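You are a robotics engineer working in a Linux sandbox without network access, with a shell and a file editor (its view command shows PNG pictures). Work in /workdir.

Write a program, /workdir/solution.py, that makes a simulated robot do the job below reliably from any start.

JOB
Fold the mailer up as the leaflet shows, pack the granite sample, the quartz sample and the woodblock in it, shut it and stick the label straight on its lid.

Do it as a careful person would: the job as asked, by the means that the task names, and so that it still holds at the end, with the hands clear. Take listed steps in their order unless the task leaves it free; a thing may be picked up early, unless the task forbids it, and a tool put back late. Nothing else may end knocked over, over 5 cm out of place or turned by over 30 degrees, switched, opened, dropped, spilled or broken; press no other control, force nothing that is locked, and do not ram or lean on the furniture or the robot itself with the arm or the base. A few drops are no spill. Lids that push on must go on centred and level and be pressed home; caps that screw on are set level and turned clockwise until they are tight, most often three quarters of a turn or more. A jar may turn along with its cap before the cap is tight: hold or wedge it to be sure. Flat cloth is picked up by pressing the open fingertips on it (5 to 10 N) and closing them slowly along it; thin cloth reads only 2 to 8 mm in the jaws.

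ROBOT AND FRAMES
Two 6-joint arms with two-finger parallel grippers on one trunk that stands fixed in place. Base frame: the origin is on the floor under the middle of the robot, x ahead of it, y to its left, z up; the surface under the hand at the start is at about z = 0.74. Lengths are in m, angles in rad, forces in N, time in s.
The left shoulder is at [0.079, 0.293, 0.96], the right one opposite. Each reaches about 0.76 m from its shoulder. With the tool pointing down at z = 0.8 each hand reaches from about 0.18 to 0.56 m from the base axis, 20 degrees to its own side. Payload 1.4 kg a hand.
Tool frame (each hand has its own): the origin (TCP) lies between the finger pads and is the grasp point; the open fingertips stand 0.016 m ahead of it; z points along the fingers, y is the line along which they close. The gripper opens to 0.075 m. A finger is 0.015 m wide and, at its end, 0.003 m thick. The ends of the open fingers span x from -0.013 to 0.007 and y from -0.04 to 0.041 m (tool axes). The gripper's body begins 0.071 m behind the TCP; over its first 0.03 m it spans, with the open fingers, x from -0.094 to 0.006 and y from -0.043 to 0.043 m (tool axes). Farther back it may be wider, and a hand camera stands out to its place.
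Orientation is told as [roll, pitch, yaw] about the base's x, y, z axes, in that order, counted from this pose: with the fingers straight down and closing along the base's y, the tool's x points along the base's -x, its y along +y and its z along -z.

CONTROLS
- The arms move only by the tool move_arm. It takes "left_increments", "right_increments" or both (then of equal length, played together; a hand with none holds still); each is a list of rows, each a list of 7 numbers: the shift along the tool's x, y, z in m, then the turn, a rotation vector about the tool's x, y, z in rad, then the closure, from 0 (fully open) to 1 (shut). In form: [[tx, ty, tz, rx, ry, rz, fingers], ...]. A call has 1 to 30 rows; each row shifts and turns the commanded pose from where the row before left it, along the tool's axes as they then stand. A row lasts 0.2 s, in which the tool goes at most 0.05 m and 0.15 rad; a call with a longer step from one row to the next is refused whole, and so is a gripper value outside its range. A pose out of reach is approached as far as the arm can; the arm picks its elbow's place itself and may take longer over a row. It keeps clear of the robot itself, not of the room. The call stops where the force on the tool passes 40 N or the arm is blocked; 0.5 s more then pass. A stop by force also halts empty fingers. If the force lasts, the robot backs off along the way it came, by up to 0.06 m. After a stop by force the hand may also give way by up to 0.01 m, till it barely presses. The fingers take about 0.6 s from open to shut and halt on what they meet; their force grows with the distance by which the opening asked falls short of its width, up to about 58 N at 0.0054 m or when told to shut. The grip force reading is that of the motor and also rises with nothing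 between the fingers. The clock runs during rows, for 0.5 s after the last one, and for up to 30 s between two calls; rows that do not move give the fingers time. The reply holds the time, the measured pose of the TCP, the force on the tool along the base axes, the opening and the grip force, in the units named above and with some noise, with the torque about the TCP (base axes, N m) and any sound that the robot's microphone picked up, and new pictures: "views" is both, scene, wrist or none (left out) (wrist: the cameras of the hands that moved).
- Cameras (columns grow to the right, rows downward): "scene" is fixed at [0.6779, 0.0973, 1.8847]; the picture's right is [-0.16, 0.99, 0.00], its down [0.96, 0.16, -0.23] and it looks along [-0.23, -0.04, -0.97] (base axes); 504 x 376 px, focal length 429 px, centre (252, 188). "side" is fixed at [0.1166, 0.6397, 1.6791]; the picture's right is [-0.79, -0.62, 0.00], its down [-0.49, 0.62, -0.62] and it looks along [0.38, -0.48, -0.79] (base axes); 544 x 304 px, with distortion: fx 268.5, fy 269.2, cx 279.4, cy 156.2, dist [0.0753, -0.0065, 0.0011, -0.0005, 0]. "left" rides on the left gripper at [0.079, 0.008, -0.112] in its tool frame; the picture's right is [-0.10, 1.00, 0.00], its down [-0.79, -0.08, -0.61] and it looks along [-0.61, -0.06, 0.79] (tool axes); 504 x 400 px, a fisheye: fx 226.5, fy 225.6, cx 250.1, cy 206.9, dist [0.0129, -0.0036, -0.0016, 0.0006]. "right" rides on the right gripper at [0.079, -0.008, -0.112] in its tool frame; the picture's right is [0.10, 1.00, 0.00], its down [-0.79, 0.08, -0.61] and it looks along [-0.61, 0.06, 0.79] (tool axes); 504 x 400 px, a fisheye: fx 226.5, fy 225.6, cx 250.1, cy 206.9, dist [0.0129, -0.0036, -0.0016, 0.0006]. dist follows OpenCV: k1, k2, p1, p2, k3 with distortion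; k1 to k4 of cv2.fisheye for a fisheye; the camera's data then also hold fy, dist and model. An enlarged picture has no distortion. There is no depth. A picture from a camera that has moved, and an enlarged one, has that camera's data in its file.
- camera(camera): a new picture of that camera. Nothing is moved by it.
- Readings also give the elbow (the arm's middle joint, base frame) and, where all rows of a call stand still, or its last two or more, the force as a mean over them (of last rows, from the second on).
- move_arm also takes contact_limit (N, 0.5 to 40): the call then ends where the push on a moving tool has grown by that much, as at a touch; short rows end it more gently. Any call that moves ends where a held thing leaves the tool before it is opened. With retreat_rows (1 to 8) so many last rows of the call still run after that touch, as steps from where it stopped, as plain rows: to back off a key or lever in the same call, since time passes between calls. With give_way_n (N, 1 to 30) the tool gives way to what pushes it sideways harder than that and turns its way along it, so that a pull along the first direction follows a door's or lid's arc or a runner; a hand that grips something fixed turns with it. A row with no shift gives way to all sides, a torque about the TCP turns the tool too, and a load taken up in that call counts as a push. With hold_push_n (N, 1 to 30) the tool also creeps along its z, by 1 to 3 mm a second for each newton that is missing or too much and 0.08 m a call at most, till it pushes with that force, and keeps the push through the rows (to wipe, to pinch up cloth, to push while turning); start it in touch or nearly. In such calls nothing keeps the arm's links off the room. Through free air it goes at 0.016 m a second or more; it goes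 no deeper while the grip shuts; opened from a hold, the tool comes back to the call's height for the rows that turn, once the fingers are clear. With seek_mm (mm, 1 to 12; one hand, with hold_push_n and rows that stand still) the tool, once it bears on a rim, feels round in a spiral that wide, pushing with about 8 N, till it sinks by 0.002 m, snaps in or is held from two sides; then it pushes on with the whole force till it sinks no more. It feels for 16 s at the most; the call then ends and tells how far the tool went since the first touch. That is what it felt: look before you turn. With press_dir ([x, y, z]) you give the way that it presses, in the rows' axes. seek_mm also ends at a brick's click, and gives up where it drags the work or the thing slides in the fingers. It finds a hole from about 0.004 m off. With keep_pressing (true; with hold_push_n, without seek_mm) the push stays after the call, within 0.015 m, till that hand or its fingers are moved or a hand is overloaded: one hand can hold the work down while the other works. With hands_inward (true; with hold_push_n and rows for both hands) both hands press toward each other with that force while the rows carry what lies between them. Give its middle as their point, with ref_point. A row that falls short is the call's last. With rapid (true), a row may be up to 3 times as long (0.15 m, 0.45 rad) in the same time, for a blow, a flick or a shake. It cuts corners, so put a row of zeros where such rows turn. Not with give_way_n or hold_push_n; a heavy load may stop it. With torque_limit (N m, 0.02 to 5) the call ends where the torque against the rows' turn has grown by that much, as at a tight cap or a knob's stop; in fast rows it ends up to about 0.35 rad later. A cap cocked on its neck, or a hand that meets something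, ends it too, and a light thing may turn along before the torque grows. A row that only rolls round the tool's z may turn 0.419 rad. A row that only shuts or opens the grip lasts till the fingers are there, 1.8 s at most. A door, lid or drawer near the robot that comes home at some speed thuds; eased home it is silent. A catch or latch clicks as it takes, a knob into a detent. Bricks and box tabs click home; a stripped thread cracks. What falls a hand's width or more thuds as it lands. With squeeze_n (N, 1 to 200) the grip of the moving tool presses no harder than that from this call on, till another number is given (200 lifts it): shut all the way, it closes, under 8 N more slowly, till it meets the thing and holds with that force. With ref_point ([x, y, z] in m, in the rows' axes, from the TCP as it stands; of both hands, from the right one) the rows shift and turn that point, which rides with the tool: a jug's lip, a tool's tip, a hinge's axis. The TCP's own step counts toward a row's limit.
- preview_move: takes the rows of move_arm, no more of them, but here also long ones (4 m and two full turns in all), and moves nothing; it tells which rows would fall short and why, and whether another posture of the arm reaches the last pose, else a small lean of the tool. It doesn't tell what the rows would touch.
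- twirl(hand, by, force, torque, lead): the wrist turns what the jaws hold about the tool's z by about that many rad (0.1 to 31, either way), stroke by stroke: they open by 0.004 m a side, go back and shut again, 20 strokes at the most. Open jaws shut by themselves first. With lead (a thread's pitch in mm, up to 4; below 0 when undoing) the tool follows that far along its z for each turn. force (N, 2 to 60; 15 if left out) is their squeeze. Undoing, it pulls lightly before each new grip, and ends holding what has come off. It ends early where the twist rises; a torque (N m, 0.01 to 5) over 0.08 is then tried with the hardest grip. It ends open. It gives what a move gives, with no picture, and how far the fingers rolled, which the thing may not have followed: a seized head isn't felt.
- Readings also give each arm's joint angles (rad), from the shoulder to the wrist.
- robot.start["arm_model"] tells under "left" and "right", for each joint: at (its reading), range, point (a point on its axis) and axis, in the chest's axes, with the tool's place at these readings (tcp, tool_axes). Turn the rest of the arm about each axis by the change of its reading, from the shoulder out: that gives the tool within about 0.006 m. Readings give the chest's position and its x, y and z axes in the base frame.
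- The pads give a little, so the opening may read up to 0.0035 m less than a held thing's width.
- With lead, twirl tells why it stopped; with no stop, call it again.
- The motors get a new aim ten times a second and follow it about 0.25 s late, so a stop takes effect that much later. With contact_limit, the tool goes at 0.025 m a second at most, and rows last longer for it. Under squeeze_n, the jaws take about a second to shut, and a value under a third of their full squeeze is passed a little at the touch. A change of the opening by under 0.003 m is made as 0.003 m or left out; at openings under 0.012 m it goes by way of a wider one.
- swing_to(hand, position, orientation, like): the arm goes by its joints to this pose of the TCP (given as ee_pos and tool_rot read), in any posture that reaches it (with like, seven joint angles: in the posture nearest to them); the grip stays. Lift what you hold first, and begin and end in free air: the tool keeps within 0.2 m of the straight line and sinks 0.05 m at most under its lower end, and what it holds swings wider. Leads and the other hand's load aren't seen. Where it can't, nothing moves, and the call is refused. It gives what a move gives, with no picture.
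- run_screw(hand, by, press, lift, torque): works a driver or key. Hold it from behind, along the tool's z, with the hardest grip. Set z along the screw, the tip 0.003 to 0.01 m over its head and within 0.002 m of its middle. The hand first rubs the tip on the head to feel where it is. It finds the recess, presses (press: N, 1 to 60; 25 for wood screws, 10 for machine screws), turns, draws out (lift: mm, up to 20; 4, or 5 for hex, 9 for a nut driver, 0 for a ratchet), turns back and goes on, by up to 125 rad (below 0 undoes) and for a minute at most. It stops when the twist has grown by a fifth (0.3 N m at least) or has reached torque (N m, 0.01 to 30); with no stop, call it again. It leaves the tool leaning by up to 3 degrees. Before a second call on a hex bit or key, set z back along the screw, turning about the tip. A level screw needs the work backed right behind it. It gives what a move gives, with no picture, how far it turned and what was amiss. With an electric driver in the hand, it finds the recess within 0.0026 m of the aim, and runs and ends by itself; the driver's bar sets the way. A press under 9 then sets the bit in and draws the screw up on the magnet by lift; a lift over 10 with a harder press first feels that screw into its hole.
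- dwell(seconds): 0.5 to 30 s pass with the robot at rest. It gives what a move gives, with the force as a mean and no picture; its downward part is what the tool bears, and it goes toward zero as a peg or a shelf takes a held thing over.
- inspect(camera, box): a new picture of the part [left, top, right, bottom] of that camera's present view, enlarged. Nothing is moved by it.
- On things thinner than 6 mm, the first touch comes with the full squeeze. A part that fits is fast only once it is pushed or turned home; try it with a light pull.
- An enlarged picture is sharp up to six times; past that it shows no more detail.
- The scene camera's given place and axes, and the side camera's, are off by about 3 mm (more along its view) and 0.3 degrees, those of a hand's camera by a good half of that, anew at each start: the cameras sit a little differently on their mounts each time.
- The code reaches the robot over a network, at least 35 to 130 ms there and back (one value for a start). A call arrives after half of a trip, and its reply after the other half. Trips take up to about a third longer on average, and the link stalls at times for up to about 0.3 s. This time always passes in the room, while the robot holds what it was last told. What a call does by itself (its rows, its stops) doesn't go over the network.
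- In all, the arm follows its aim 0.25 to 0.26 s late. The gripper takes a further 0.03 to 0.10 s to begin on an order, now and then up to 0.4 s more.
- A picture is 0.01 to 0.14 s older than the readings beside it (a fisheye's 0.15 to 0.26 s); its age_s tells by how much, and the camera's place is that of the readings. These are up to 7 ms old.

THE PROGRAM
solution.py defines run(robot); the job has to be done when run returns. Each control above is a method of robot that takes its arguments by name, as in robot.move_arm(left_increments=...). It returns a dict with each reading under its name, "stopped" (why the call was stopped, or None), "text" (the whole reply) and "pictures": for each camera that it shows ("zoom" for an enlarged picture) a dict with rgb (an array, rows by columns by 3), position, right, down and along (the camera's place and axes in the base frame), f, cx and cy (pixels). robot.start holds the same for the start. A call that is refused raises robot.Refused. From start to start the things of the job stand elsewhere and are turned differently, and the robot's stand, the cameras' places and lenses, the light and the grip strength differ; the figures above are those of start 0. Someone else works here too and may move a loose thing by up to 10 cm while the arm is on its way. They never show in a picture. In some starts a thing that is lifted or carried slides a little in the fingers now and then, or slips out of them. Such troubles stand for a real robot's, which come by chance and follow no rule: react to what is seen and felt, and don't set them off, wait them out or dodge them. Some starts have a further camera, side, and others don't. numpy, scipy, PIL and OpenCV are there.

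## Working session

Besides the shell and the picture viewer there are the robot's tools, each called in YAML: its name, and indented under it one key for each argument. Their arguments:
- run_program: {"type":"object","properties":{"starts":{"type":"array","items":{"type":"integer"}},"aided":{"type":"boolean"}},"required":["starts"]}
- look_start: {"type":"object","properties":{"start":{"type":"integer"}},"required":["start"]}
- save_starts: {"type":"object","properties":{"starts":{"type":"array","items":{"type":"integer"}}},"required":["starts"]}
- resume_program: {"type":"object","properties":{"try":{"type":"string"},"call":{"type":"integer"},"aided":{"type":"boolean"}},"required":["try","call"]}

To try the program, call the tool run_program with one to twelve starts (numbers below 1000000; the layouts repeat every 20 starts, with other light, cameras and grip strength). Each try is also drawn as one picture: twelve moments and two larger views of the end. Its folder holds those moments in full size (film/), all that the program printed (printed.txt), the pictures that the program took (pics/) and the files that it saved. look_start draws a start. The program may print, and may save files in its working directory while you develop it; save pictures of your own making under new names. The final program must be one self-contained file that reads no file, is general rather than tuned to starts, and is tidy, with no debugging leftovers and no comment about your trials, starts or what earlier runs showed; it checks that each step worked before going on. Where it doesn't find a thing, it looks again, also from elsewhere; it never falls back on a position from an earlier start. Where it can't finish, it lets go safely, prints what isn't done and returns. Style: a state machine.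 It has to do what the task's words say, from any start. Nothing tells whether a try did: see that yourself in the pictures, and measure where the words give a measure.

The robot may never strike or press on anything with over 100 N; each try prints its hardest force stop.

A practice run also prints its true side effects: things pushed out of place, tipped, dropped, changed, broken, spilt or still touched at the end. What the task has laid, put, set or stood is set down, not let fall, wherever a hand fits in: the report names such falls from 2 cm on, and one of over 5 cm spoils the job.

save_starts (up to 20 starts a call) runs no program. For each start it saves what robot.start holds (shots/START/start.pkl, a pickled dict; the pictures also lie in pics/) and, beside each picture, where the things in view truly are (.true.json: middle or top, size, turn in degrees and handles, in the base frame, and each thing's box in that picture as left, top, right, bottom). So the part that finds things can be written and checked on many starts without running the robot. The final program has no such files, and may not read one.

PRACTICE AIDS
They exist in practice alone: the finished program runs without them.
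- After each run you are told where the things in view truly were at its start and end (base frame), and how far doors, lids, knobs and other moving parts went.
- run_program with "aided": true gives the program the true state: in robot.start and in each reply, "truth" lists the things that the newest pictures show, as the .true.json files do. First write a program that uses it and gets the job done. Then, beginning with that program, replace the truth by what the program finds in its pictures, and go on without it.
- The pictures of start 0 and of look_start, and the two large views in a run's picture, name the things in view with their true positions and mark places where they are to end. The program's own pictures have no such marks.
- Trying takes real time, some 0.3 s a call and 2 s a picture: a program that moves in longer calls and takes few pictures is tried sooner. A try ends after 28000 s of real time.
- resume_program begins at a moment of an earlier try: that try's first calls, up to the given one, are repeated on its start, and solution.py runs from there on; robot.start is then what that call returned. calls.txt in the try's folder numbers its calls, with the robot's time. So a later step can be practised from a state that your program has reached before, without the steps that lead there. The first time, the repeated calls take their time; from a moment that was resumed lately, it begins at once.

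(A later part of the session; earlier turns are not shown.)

```bash
cd /workdir; cat src/a_kin.py src/b_cam.py src/c_model.py
```

```text
import math

import cv2
import numpy as np
from scipy.spatial.transform import Rotation

DOWN = np.diag([-1.0, 1.0, -1.0])
EX, EY, EZ = np.eye(3)
SIDE = {"left": 1.0, "right": -1.0}
Q_LOW = np.array([-2.58309, -1.53589, 0.03491, -1.53589, 0.03491, -2.05949])
Q_HIGH = np.array([3.01942, 2.05949, 3.05433, 1.53589, 3.10669, 2.05949])
Q_ZERO = np.array([0, 0, math.pi / 2, 0, math.pi / 2, 0])


def unit(v):
    v = np.asarray(v, float)
    return v / np.linalg.norm(v)


def rot(axis, angle):
    x, y, z = axis
    c, s = math.cos(angle), math.sin(angle)
    k = 1 - c
    return np.array([[c + x * x * k, x * y * k - z * s, x * z * k + y * s],
                     [x * y * k + z * s, c + y * y * k, y * z * k - x * s],
                     [x * z * k - y * s, y * z * k + x * s, c + z * z * k]])


def rotvec(R):
    return Rotation.from_matrix(R).as_rotvec()


def from_rotvec(v):
    a = np.linalg.norm(v)
    return rot(v / a, a) if a > 1e-12 else np.eye(3)


def from_rpy(rpy):
    return Rotation.from_euler("xyz", rpy).as_matrix() @ DOWN


def tool(heading, tilt=0.0, lean=0.0):
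    """The tool pointing down with its bulk toward `heading`, tilted back from it and leaning to its right (degrees)."""
    return rot(EZ, math.radians(heading)) @ rot(EY, -math.radians(tilt)) @ rot(EX, math.radians(lean)) @ DOWN


def cos_sin(degrees):
    return math.cos(math.radians(degrees)), math.sin(math.radians(degrees))


def wrap(angle):
    return (angle + math.pi) % (2 * math.pi) - math.pi


def chain(hand, q):
    """Joint points, joint axes and the tool's pose (base frame) for six joint angles."""
    s = SIDE[hand]
    points = np.array([[0.06, 0, 0], [0.08, 0, 0], [0.08, 0, 0.264], [0.325, 0, 0.324],
                       [0.399, 0, 0.324], [0.4343, 0, 0.324], [0.5654, 0, 0.28]])
    axes = np.array([[0, 0, -s], [0, 1, 0], [0, 1, 0], [0, 1, 0], [0, 0, s], [-s, 0, 0]], float)
    R, p = np.eye(3), np.array([0.06, 0.3 * s, 0.96])
    P, A = [], []
    for j in range(6):
        P.append(p)
        A.append(R @ axes[j])
        R = R @ rot(axes[j], q[j] - Q_ZERO[j])
        p = p + R @ (points[j + 1] - points[j])
    return np.array(P), np.array(A), p, R @ np.array([[0, 0, 1.0], [0, 1, 0], [-1, 0, 0]])


def solve_arm(hand, p, R):
    """The elbow-up joint angles for a tool pose, or None where the wrist is out of reach."""
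    s = SIDE[hand]
    z = R[:, 2]
    w = p - 0.044 * R[:, 0] - 0.1664 * z - np.array([0.06, 0.3 * s, 0.96])
    turn = math.atan2(w[1], w[0])
    B = rot(EZ, -turn)
    w, z, y = B @ w, B @ z, B @ R[:, 1]
    pitch = math.atan2(-z[2], z[0])
    if pitch < -math.pi / 2:
        pitch += 2 * math.pi
    swing = math.asin(max(-1.0, min(1.0, z[1])))
    y = (rot(EY, pitch) @ rot(EZ, swing)).T @ y
    roll = math.atan2(y[2], y[1])
    x, h = w[0] - 0.02 - 0.074 * math.cos(pitch), w[2] + 0.074 * math.sin(pitch)
    upper, fore, d = 0.264, math.hypot(0.245, 0.06), math.hypot(x, h)
    c = (d * d - upper * upper - fore * fore) / (2 * upper * fore)
    if abs(c) > 1:
        return None
    bend = math.acos(c)
    q2 = math.atan2(x, h) - math.atan2(fore * math.sin(bend), upper + fore * c)
    q3 = bend + math.atan2(0.06, 0.245)
    q4 = pitch - q2 - (q3 - math.pi / 2)
    return np.array([-s * turn, q2, q3, q4, math.pi / 2 + s * swing, -s * roll])


def margin(hand, p, R):
    """How far (rad) the nearest joint stays from its stop at this pose; below 0 it is out of reach."""
    q = solve_arm(hand, p, R)
    if q is None:
        return -9.0
    return float(min((q - Q_LOW).min(), (Q_HIGH - q).min(), q[2] - 0.3))


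class Picture:
    """One camera picture with its projection."""

    def __init__(self, data):
        self.rgb = np.asarray(data["rgb"])
        self.position = np.array(data["position"], float)
        self.axes = np.array([data["right"], data["down"], data["along"]], float)
        self.f = np.array([data["f"], data.get("fy", data["f"])], float)
        self.centre = np.array([data["cx"], data["cy"]], float) - 0.5
        self.dist = np.array(data.get("dist", [0] * 5), float)
        self.model = data.get("model", "pinhole")

    def project(self, points):
        c = (np.asarray(points, float) - self.position) @ self.axes.T
        x, y, z = c[..., 0], c[..., 1], c[..., 2]
        k = self.dist
        if self.model == "fisheye":
            r = np.maximum(np.hypot(x, y), 1e-9)
            t = np.arctan2(r, z)
            t2 = t * t
            s = t * (1 + t2 * (k[0] + t2 * (k[1] + t2 * (k[2] + t2 * k[3])))) / r
            x, y = x * s, y * s
        else:
            z = np.maximum(z, 1e-3)
            x, y = x / z, y / z
            r2 = np.minimum(x * x + y * y, 4.0)
            s = 1 + r2 * (k[0] + r2 * (k[1] + r2 * k[4]))
            x, y = (x * s + 2 * k[2] * x * y + k[3] * (r2 + 2 * x * x),
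                    y * s + 2 * k[3] * x * y + k[2] * (r2 + 2 * y * y))
        return np.stack([x, y], -1) * self.f + self.centre

    def rays(self, pixels):
        n = (np.asarray(pixels, float).reshape(-1, 2) - self.centre) / self.f
        k = self.dist
        if self.model == "fisheye":
            d = np.maximum(np.hypot(n[:, 0], n[:, 1]), 1e-9)
            t = d.copy()
            for _ in range(8):
                t2 = t * t
                t = d / (1 + t2 * (k[0] + t2 * (k[1] + t2 * (k[2] + t2 * k[3]))))
            c = np.c_[n * (np.sin(t) / d)[:, None], np.cos(t)]
        else:
            n = cv2.undistortPoints(n[:, None], np.eye(3), k)[:, 0]
            c = np.c_[n, np.ones(len(n))]
        return c @ self.axes

    def on_level(self, pixels, z):
        r = self.rays(pixels)
        return self.position + r * ((z - self.position[2]) / r[:, 2])[:, None]

    def sample(self, points, image=None):
        uv = self.project(points).astype(np.float32)
        return cv2.remap(self.rgb if image is None else image, uv[..., 0], uv[..., 1], cv2.INTER_LINEAR)

MM = 0.001
TABLE = 0.74
CARD = 3.0


def mirrored(half):
    return half + [(-u, v) for u, v in half[::-1] if u]


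def cut_pattern():
    """The blank's panels: parent, a point on the crease, the way out from it, and the outline (mm, lying flat).

    u runs to the mailer's right, v from its front wall to its lid. Left and right are those of a person before it."""
    ear = [(99.8, 62.5), (151, 62.5), (155, 66.5), (155, 104), (130, 118.5), (99.8, 120.5)]
    panels = {
        "floor": (None, (0, 0), (0, 0), mirrored([(103.3, -59), (103.3, 59)])),
        "front": ("floor", (0, -59), (0, -1),
                  mirrored([(0, -111), (5.5, -112.5), (9.5, -116.5), (11, -122), (99.8, -122), (99.8, -59)])),
        "back": ("floor", (0, 59), (0, 1), mirrored([(99.8, 59), (99.8, 122)])),
        "lid": ("back", (0, 122), (0, 1), mirrored([(92, 122), (92, 236.4)])),
        "tuck": ("lid", (0, 236.4), (0, 1),
                 mirrored([(87.5, 236.4), (87.5, 272), (86, 280), (81, 287.5), (74, 292.5), (65, 294)]))}
    for side, s in (("left", -1), ("right", 1)):
        for name, parent, outline in (
                ("front ear", "front", [(u, -v) for u, v in ear]),
                ("back ear", "back", ear),
                ("outer", "floor", [(103.3, -59), (110, -60.5), (166.3, -60.5), (166.3, 60.5), (110, 60.5), (103.3, 59)]),
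                ("top", side + " outer", [(166.3, -56.5), (173.2, -56.5), (173.2, 56.5), (166.3, 56.5)]),
                ("inner", side + " top", [(173.2, -56.5), (234.5, -53.5), (234.5, -42), (237.5, -41), (237.5, -21),
                                          (234.5, -20), (234.5, 20), (237.5, 21), (237.5, 41), (234.5, 42),
                                          (234.5, 53.5), (173.2, 56.5)]),
                ("wing", "lid", [(92, 125), (100, 126.5), (110, 131), (120, 139), (130, 150), (138, 161),
                                 (146.5, 174), (146.5, 211.5), (92, 230)])):
            panels[side + " " + name] = (parent, (s * outline[0][0], 0), (s, 0), [(s * u, v) for u, v in outline])
    return panels


PANELS = cut_pattern()
NAMES = list(PANELS)
SLOTS = [[(a * u, b * v) for u, v in ((94.5, 18.5), (94.5, 43.5), (99.2, 43.5), (99.2, 18.5))]
         for a in (-1, 1) for b in (-1, 1)]


def pattern_map():
    """The flat blank as a picture of panel numbers, four pixels to the millimetre."""
    image = np.full((1800, 2000), 255, np.uint8)
    for number, outline in [(i, PANELS[n][3]) for i, n in enumerate(NAMES)] + [(255, s) for s in SLOTS]:
        cv2.fillPoly(image, [np.round((np.array(outline) + (250, 140)) * 4).astype(np.int32)], number)
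    return image


PATTERN = pattern_map()


def panel_at(uv):
    """The number of the panel at these places (mm) of the flat blank, 255 beside it."""
    ij = np.clip(np.nan_to_num(np.round((uv + (250, 140)) * 4)), 0, (1999, 1799)).astype(int)
    return PATTERN[ij[..., 1], ij[..., 0]]


def rim_samples(spacing=3.0):
    """Points along every panel's outline: panel number, place (mm) and outward direction."""
    out = []
    for number, outline in [(i, PANELS[n][3]) for i, n in enumerate(NAMES)] + [(0, s) for s in SLOTS]:
        corners = np.array(outline, float)
        for a, b in zip(corners, np.roll(corners, -1, 0)):
            length = np.linalg.norm(b - a)
            normal = np.array([b[1] - a[1], a[0] - b[0]]) / length
            if panel_at((a + b) / 2 - 0.8 * normal) != number:
                normal = -normal
            count = int(length / spacing - 0.4)
            out += [(number, *(a + (b - a) * (k + 1) / (count + 1)), *normal) for k in range(count)]
    out = np.array(out)
    return out[:, 0].astype(int), out[:, 1:3], out[:, 3:5]


RIM_PANEL, RIM_PLACE, RIM_OUT = rim_samples()


def lineage(name):
    return [] if name == "floor" else lineage(PANELS[name][0]) + [name]


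class Mailer:
    """Where the mailer's floor lies and how far (degrees) each panel is folded."""

    def __init__(self, p, R, angles=None):
        self.p, self.R = np.array(p, float), np.array(R, float)
        self.angles = dict.fromkeys(NAMES[1:], 0.0)
        self.angles.update(angles or {})

    @classmethod
    def lying(cls, x, y, yaw, angles=None):
        return cls((x, y, TABLE), rot(EZ, yaw), angles)

    @property
    def yaw(self):
        return math.atan2(self.R[1, 0], self.R[0, 0])

    def folded(self, angles):
        return Mailer(self.p, self.R, {**self.angles, **angles})

    def at(self, u, v, z):
        return self.p + self.R @ np.array([u, v, z]) * MM

    def frames(self):
        """For each panel the turn and shift that take its flat middle plane (m) into the base frame."""
        frames = {"floor": (self.R, self.at(0, 0, CARD / 2))}
        for name in NAMES[1:]:
            parent, crease, out, _ = PANELS[name]
            R, p = frames[parent]
            turned = R @ rot((out[1], -out[0], 0), math.radians(self.angles[name]))
            frames[name] = (turned, p + (R - turned)[:, :2] @ crease * MM)
        return frames

    def covers(self, origin, rays):
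        """Which panel each ray meets first (255 for none), and after what length."""
        nearest, depth = np.full(len(rays), 255), np.full(len(rays), np.inf)
        for number, (R, p) in enumerate(self.frames().values()):
            o, d = (origin - p) @ R / MM, rays @ R
            length = -o[2] / np.where(np.abs(d[:, 2]) < 1e-9, 1e-9, d[:, 2])
            hit = (panel_at(o[:2] + length[:, None] * d[:, :2]) == number) & (length > 0) & (length * MM < depth)
            nearest[hit], depth[hit] = number, length[hit] * MM
        return nearest, depth
```

```bash
cd /workdir; cat src/d_track.py src/e_rig.py
```

```text
WARMTH_GAP = 0.73


class View(Picture):
    """A picture with its pixels sorted into card (tone near 1) and table (tone near 0)."""

    def __init__(self, data):
        super().__init__(data)
        smooth = cv2.GaussianBlur(self.rgb.astype(np.float32), (0, 0), 0.9)
        warmth = np.log((smooth[..., 0] + 4) / (smooth[..., 2] + 4))
        levels = np.arange(-0.7, 1.0, 0.01)
        counts = np.histogram(warmth[smooth.max(-1) > 35], np.r_[levels, 1.0])[0].astype(np.float32)
        counts = np.sqrt(cv2.GaussianBlur(counts[None], (0, 0), 4)[0] + 1)
        table = levels[15 + np.argmax(counts[15:75] * counts[88:148])]
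        self.red = smooth[..., 0]
        self.tone = ((warmth - table) / WARMTH_GAP).astype(np.float32)
        self.tone[smooth.max(-1) < 14] = 0.5

    def read(self, image, pixels, outside=0.5):
        pixels = pixels.astype(np.float32)
        return cv2.remap(image, pixels[..., 0], pixels[..., 1], cv2.INTER_LINEAR, borderValue=outside)


def outline_points(view, mailer):
    """The points of the mailer's outline in this view: panel, place, pixel, and the picture's outward direction."""
    frames = list(mailer.frames().values())
    R, p = np.array([f[0] for f in frames])[RIM_PANEL], np.array([f[1] for f in frames])[RIM_PANEL]
    middle = p + np.einsum("nij,nj->ni", R[:, :, :2], RIM_PLACE) * MM
    out = np.einsum("nij,nj->ni", R[:, :, :2], RIM_OUT)
    sight = middle - view.position
    sight /= np.linalg.norm(sight, axis=1)[:, None]
    facing = np.einsum("ni,ni->n", R[:, :, 2], sight)
    points = middle - np.sign(facing)[:, None] * R[:, :, 2] * CARD / 2 * MM
    pixels = view.project(points)
    along = view.project(points + np.cross(R[:, :, 2], out) * MM) - pixels
    across = along[:, ::-1] * (1, -1) / np.maximum(np.linalg.norm(along, axis=1), 1e-9)[:, None]
    across *= np.sign(((view.project(points + out * MM) - pixels) * across).sum(1))[:, None]
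    height, width = view.red.shape
    keep = (np.abs(facing) > 0.15) & (sight @ view.axes[2] > 0.3)
    keep &= ((pixels > 4) & (pixels < (width - 5, height - 5))).all(1)
    for beyond in (1.0, 3.2):
        keep[keep] = mailer.covers(view.position, middle[keep] + out[keep] * beyond * MM - view.position)[0] == 255
    return RIM_PANEL[keep], points[keep], pixels[keep], across[keep]


def find_edges(view, pixels, across, reach):
    """How far (px) outward from each pixel the card gives way to the table; nan where it does not."""
    steps = np.arange(-reach - 4, reach + 8.0)
    line = pixels[:, None] + across[:, None] * steps[:, None]
    red, tone = view.read(view.red, line, 0), view.read(view.tone, line)
    n = len(steps) - 11
    drop = (red[:, 2:n + 4] - red[:, 4:n + 6]) / (red[:, 1:n + 3] + 10)
    before, here, after = drop[:, :-2], drop[:, 1:-1], drop[:, 2:]
    table = np.min([tone[:, 4 + k:4 + k + n] for k in range(1, 7)], 0) < 0.25
    good = (here >= before) & (here > after) & (here > 0.07) & (tone[:, 2:2 + n] > 0.72) & table
    place = steps[4:4 + n] + 0.5 * (before - after) / np.minimum(before - 2 * here + after, -1e-6)
    best = np.argmax(np.where(good, here / (1 + np.abs(place) / reach) ** 2, 0), 1)
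    rows = np.arange(len(pixels))
    return np.where(good[rows, best], place[rows, best], np.nan)


def fit_mailer(view, guess, doubt, loose=None, reaches=(24, 16, 10, 6, 4, 3, 3)):
    """Lays the mailer's outline on the picture's.

    doubt: the covariance of the guess's shift and turn; loose: how unsure some creases are (degrees).
    Returns the mailer, what the picture tells of its pose (6 x 6) and how many points of the outline agree."""
    loose = loose or {}
    prior = np.diag(np.r_[np.zeros(6), 1 / np.radians(list(loose.values())) ** 2])
    prior[:6, :6] = np.linalg.inv(doubt)
    x, mailer, told, agreeing = np.zeros(len(prior)), guess, np.zeros_like(prior), 0
    for reach in reaches:
        panel, points, pixels, across = outline_points(view, mailer)
        miss = find_edges(view, pixels, across, reach) if len(pixels) else np.zeros(0)
        seen = np.isfinite(miss)
        if seen.sum() < 12:
            return guess, np.zeros((6, 6)), 0
        panel, points, pixels, across, miss = panel[seen], points[seen], pixels[seen], across[seen], miss[seen]
        slope = np.stack([((view.project(points + e * 1e-5) - pixels) * across).sum(1) / 1e-5 for e in np.eye(3)], 1)
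        J = [*slope.T, *np.cross(points - mailer.p, slope).T]
        frames = mailer.frames()
        for name in loose:
            (R, p), (_, crease, out, _) = frames[name], PANELS[name]
            carried = np.array([name in lineage(n) for n in NAMES])[panel]
            J.append(carried * (np.cross(points - p - R[:, :2] @ crease * MM, slope) @ R @ (out[1], -out[0], 0)))
        J, step = np.array(J).T, np.zeros(len(x))
        for scale in np.geomspace(reach, max(reach / 6, 0.7), 5):
            weight = 1 / (1 + ((miss - J @ step) / scale) ** 2) ** 2
            told = J.T @ (J * weight[:, None]) / (2 * scale) ** 2
            step = np.linalg.solve(told + prior, J.T @ (weight * miss) / (2 * scale) ** 2 - prior @ x)
        x += step
        turn = from_rotvec(x[3:6])
        mailer = Mailer(guess.p + x[:3], turn @ guess.R,
                        {**guess.angles, **{n: guess.angles[n] + math.degrees(a) for n, a in zip(loose, x[6:])}})
        agreeing = int((np.abs(miss - J @ step) < 1.2).sum())
    if loose:
        told = told[:6, :6] - told[:6, 6:] @ np.linalg.solve((told + prior)[6:, 6:], told[6:, :6])
    return mailer, told, agreeing


def table_map(view, image, low, high, cell, z=TABLE):
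    """The picture laid out on a level plane: rows run along x, columns along y."""
    x, y = np.meshgrid(np.arange(low[0], high[0], cell), np.arange(low[1], high[1], cell), indexing="ij")
    return view.read(image, view.project(np.stack([x, y, np.full_like(x, z)], -1)))


def search_blank(view):
    """The flat blank anywhere on the table, or None."""
    cell, low, half = 0.005, np.array([-0.1, -0.6]), 0.32
    tone = table_map(view, view.tone, low, (1.0, 0.85), cell)
    evidence = (tone > 0.7).astype(np.float32) - (tone < 0.3)
    offsets = np.stack(np.meshgrid(*[np.arange(-half, half + 1e-6, cell)] * 2, indexing="ij"), -1) / MM
    best = (-np.inf,)
    for yaw in np.radians(np.arange(0, 360, 4)):
        inside = (panel_at(offsets @ rot(EZ, yaw)[:2, :2]) != 255).astype(np.float32)
        score = cv2.matchTemplate(evidence, 2 * inside - cv2.dilate(inside, np.ones((9, 9))), cv2.TM_CCORR)
        _, top, _, (j, i) = cv2.minMaxLoc(score)
        best = max(best, (top / inside.sum(), *(low + half + np.array([i, j]) * cell), yaw))
    mailer, _, agreeing = fit_mailer(view, Mailer.lying(*best[1:]), lying_doubt(0.01, 0.06), reaches=(6, 4, 3, 3))
    return Mailer.lying(*mailer.p[:2], mailer.yaw) if best[0] > 0.6 and agreeing > 120 else None


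def lying_doubt(shift, turn):
    return np.diag([shift, shift, 1e-5, 1e-5, 1e-5, turn]) ** 2

TIP = 0.016
OPEN = 0.075
STIFFNESS = np.array([88.0, 78.0, 82.0, 10.5, 10.2, 10.5])
FLEX = np.array([0.0026, 0.0007, 0.0013, 0.007, 0.008, 0.0126])
FRICTION = np.radians([0.15, 0.4, 0.45, 0.35, 0.2, 0.15])
NO_PUSH = np.zeros(3)


class Trouble(Exception):
    """A step could not be carried out as planned."""


def cross_matrix(v):
    return np.cross(np.eye(3), v)


class Arm:
    """One arm: how it truly stands for its readings, and what to command for a wanted pose and push.

    An aim is a dict: `at`, the place of the fingertips (of one of them with `pad` = +-1); `tool`, the tool's axes;
    `gap`, the opening; `push`, the force that the tips are to exert."""

    def __init__(self, hand, reading):
        self.hand = hand
        self.offsets, self.mount = np.zeros(6), np.zeros(6)
        self.reading, self.aim = reading, {"pad": 0, "push": NO_PUSH, "gap": reading[hand + "_width"]}
        self.let_be()

    def let_be(self):
        """Takes the present pose as the commanded one, as the robot does after a stop."""
        self.commanded = np.array(self.reading[self.hand + "_ee_pos"]), from_rpy(self.reading[self.hand + "_tool_rot"])
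        self.aim = {**self.aim, "at": self.tip, "tool": self.pose[1], "push": NO_PUSH}
        self.drag = np.zeros(6)

    @property
    def angles(self):
        return np.delete(np.array(self.reading[self.hand + "_joint angles"]), 2)

    @property
    def width(self):
        return self.reading[self.hand + "_width"]

    @property
    def push(self):
        return -np.array(self.reading.get(self.hand + "_mean force", self.reading[self.hand + "_wrist_force"]))

    @property
    def true_angles(self):
        points, axes, p, _ = chain(self.hand, self.angles)
        load = self.push if np.any(self.aim["push"]) else NO_PUSH
        return self.angles + self.offsets - FLEX * (np.cross(axes, p - points) @ load)

    @property
    def pose(self):
        return chain(self.hand, self.true_angles)[2:]

    @property
    def tip(self):
        p, R = self.pose
        return p + R @ self.tip_offset(self.aim)

    @staticmethod
    def tip_offset(aim):
        return np.array([0, aim["pad"] * aim["gap"] / 2, TIP])

    def tcp(self, aim):
        return aim["at"] - aim["tool"] @ self.tip_offset(aim), aim["tool"]

    def steps(self, way, start=None):
        """The aims of a way, one for each row. `pace` (m) and `rows` in a waypoint slow its stretch down."""
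        a, out = start or self.aim, []
        for point in way:
            b = {key: point.get(key, a[key]) for key in a}
            a = {**a, "pad": b["pad"], "at": self.tcp(a)[0] + a["tool"] @ self.tip_offset({**a, "pad": b["pad"]})}
            b["at"] = point.get("at", a["at"])
            turn = rotvec(a["tool"].T @ b["tool"])
            count = math.ceil(max(point.get("rows", 1), np.linalg.norm(b["at"] - a["at"]) / point.get("pace", 0.03),
                                  np.linalg.norm(turn) / 0.12, np.linalg.norm(b["push"] - a["push"]) / 6,
                                  abs(b["gap"] - a["gap"]) / 0.025) - 1e-9)
            for t in np.arange(1, count + 1) / count:
                out.append({**{key: a[key] + (b[key] - a[key]) * t for key in ("at", "gap", "push")},
                            "tool": a["tool"] @ from_rotvec(turn * t), "pad": b["pad"]})
            a = b
        return out

    def room(self, aims):
        """How far (rad) the joints stay from their stops through these aims."""
        return min(margin(self.hand, *self.tcp(aim)) for aim in aims)

    def commands(self, aims):
        """The poses to command for these aims, with the joints' offsets, give and friction allowed for."""
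        out, drag = [], self.drag
        last = solve_arm(self.hand, *self.tcp(self.aim))
        for aim in aims:
            q = solve_arm(self.hand, *self.tcp(aim))
            if q is None:
                raise Trouble(f"the {self.hand} hand does not reach there")
            points, axes, _, _ = chain(self.hand, q)
            torque = np.cross(axes, aim["at"] - points) @ aim["push"]
            drag = np.clip(drag + (0 if last is None else q - last) / 0.006, -1, 1)
            wanted = q - self.offsets + torque * (1 / STIFFNESS + FLEX) + drag * FRICTION
            out.append((chain(self.hand, np.clip(wanted, Q_LOW + 0.03, Q_HIGH - 0.03))[2:], drag, aim))
            last = q
        return out

    def camera_place(self, data):
        """The hand camera's nominal place and axes in the tool's frame, from a picture taken as the arm stands."""
        p, R = np.array(self.reading[self.hand + "_ee_pos"]), from_rpy(self.reading[self.hand + "_tool_rot"])
        return R.T @ (np.array(data["position"]) - p), np.array([data["right"], data["down"], data["along"]]) @ R

    def place_view(self, view, q, nominal):
        """Puts a hand camera's view where it truly was; returns how it moves with the offsets and the mount."""
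        points, axes, p, R = chain(self.hand, q)
        view.position = p + R @ (nominal[0] + self.mount[:3])
        view.axes = nominal[1] @ from_rotvec(self.mount[3:]).T @ R.T
        return np.block([[np.cross(axes, view.position - points).T, R, np.zeros((3, 3))], [axes.T, np.zeros((3, 3)), R]])


class Rig:
    """The robot's two arms and its cameras, all in the true base frame."""

    def __init__(self, robot):
        self.robot = robot
        self.arms = {hand: Arm(hand, robot.start) for hand in SIDE}
        self.scene_error = np.zeros(6)
        self.scene = None

    def take(self, reading):
        for arm in self.arms.values():
            arm.reading = reading

    def move(self, ways, rest=0, **options):
        """Plays the hands' ways together, then `rest` rows that stand still. Returns False if it was stopped."""
        aims = {hand: self.arms[hand].steps(way) for hand, way in ways.items()}
        count = max(map(len, aims.values())) + rest
        plans = {hand: self.arms[hand].commands(a + a[-1:] * (count - len(a))) for hand, a in aims.items()}
        rows, poses = [], {hand: self.arms[hand].commanded for hand in ways}
        for i in range(count):
            steps = {hand: (plans[hand][i][0][0] - p, rotvec(R.T @ plans[hand][i][0][1])) for hand, (p, R) in poses.items()}
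            parts = 1 + int(max(max(np.linalg.norm(s) / 0.049, np.linalg.norm(t) / 0.148) for s, t in steps.values()))
            for _ in range(parts):
                row = {}
                for hand, (shift, turn) in steps.items():
                    (p, R), (_, drag, aim) = poses[hand], plans[hand][i]
                    poses[hand] = p + shift / parts, R @ from_rotvec(turn / parts)
                    numbers = [*(R.T @ shift / parts), *(turn / parts), np.clip(1 - aim["gap"] / OPEN, 0, 1)]
                    row[hand] = [float(n) for n in numbers], poses[hand], drag, aim
                rows.append(row)
        size = math.ceil(len(rows) / math.ceil(len(rows) / 30))
        for first in range(0, len(rows), size):
            chunk = rows[first:first + size]
            try:
                reply = self.robot.move_arm(**{h + "_increments": [r[h][0] for r in chunk] for h in ways}, **options)
            except self.robot.Refused as refusal:
                raise Trouble(f"a move was refused: {refusal}")
            self.take(reply)
            stopped = bool(reply["stopped"]) or "out of reach" in reply["text"]
            for hand in ways:
                arm = self.arms[hand]
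                _, arm.commanded, arm.drag, arm.aim = chunk[-1][hand]
                if stopped:
                    arm.let_be()
            if stopped:
                return False
        return True

    def go(self, ways, rest=0, **options):
        """A move that has to run to its end."""
        if not self.move(ways, rest, **options):
            raise Trouble("a move was stopped on its way")

    def snap(self, hand):
        """A picture of a hand's camera, with what places it: the joint readings and the camera's nominal place."""
        arm, data = self.arms[hand], self.robot.camera(camera=hand)["pictures"][hand]
        return View(data), arm.true_angles - arm.offsets, arm.camera_place(data)

    def look(self, hand):
        view, q, nominal = self.snap(hand)
        self.arms[hand].place_view(view, q + self.arms[hand].offsets, nominal)
        return view

    def place_scene(self, view, nominal):
        view.position = nominal[0] + self.scene_error[:3]
        view.axes = nominal[1] @ from_rotvec(self.scene_error[3:]).T
        return view

    def overview(self, around=None, half=0.3):
        """A picture of the scene camera, enlarged around a place if one is given."""
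        if around is None or self.scene is None:
            view = self.scene = View(self.robot.camera(camera="scene")["pictures"]["scene"])
        else:
            height, width = self.scene.red.shape
            size = half * self.scene.f[0] / np.linalg.norm(around - self.scene.position) * np.array([width / height, 1])
            middle = self.scene.project(around)
            box = np.clip(np.r_[middle - size, middle + size], 0, [width, height] * 2)
            view = View(self.robot.inspect(camera="scene", box=[int(b) for b in box])["pictures"]["zoom"])
        view.nominal = view.position, view.axes
        return self.place_scene(view, view.nominal)

    def calibrate(self, shots, scene, blank):
        """Finds the joints' offsets and the cameras' errors from pictures of the flat blank; returns the blank."""
        arm_spread = np.r_[np.radians([0.7, 0.7, 1.0, 2.4, 2.4, 2.4]), [0.002] * 3, [0.003] * 3]
        prior = np.diag(1 / np.r_[arm_spread, arm_spread, [0.003] * 3, [0.004] * 3, 0.03, 0.03, 0.1] ** 2)
        noise = np.diag([0.001] * 3 + [0.003] * 3) ** 2
        x, doubt, used = np.zeros(33), np.linalg.inv(prior), []
        start = np.array([*blank.p[:2], blank.yaw])
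        for _ in range(3):
            knowledge, pull, used = prior.copy(), -prior @ x, []
            for hand, view, q, nominal in [("scene", scene, None, scene.nominal)] + shots:
                H = np.zeros((6, 33))
                if hand == "scene":
                    self.place_scene(view, nominal)
                    H[:, 24:30] = np.eye(6)
                else:
                    first = 12 * list(SIDE).index(hand)
                    H[:, first:first + 12] = self.arms[hand].place_view(view, q + self.arms[hand].offsets, nominal)
                H[:3] -= cross_matrix(blank.p - view.position) @ H[3:]
                H = -H
                H[[0, 1, 5], [30, 31, 32]] = 1
                seen, told, agreeing = max((fit_mailer(view, blank, H @ doubt @ H.T + 4 * noise, reaches=r) for r in (
                    (40, 28, 18, 12, 8, 5, 3, 3), (16, 10, 6, 4, 3, 3))), key=lambda fit: fit[2])
                if agreeing >= 130:
                    weight = np.linalg.inv(np.linalg.inv(told + np.eye(6)) + noise)
                    knowledge += H.T @ weight @ H
                    pull += H.T @ weight @ np.r_[seen.p - blank.p, rotvec(seen.R @ blank.R.T)]
                    used.append(hand)
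            doubt = np.linalg.inv(knowledge)
            x = x + doubt @ pull
            for arm, part in zip(self.arms.values(), (x[:12], x[12:24])):
                arm.offsets, arm.mount = part[:6], part[6:]
            self.scene_error = x[24:30]
            blank = Mailer.lying(*(start + x[30:]))
        for arm in self.arms.values():
            arm.aim = {**arm.aim, "at": arm.tip, "tool": arm.pose[1]}
        return blank, min(used.count(hand) for hand in SIDE)
```

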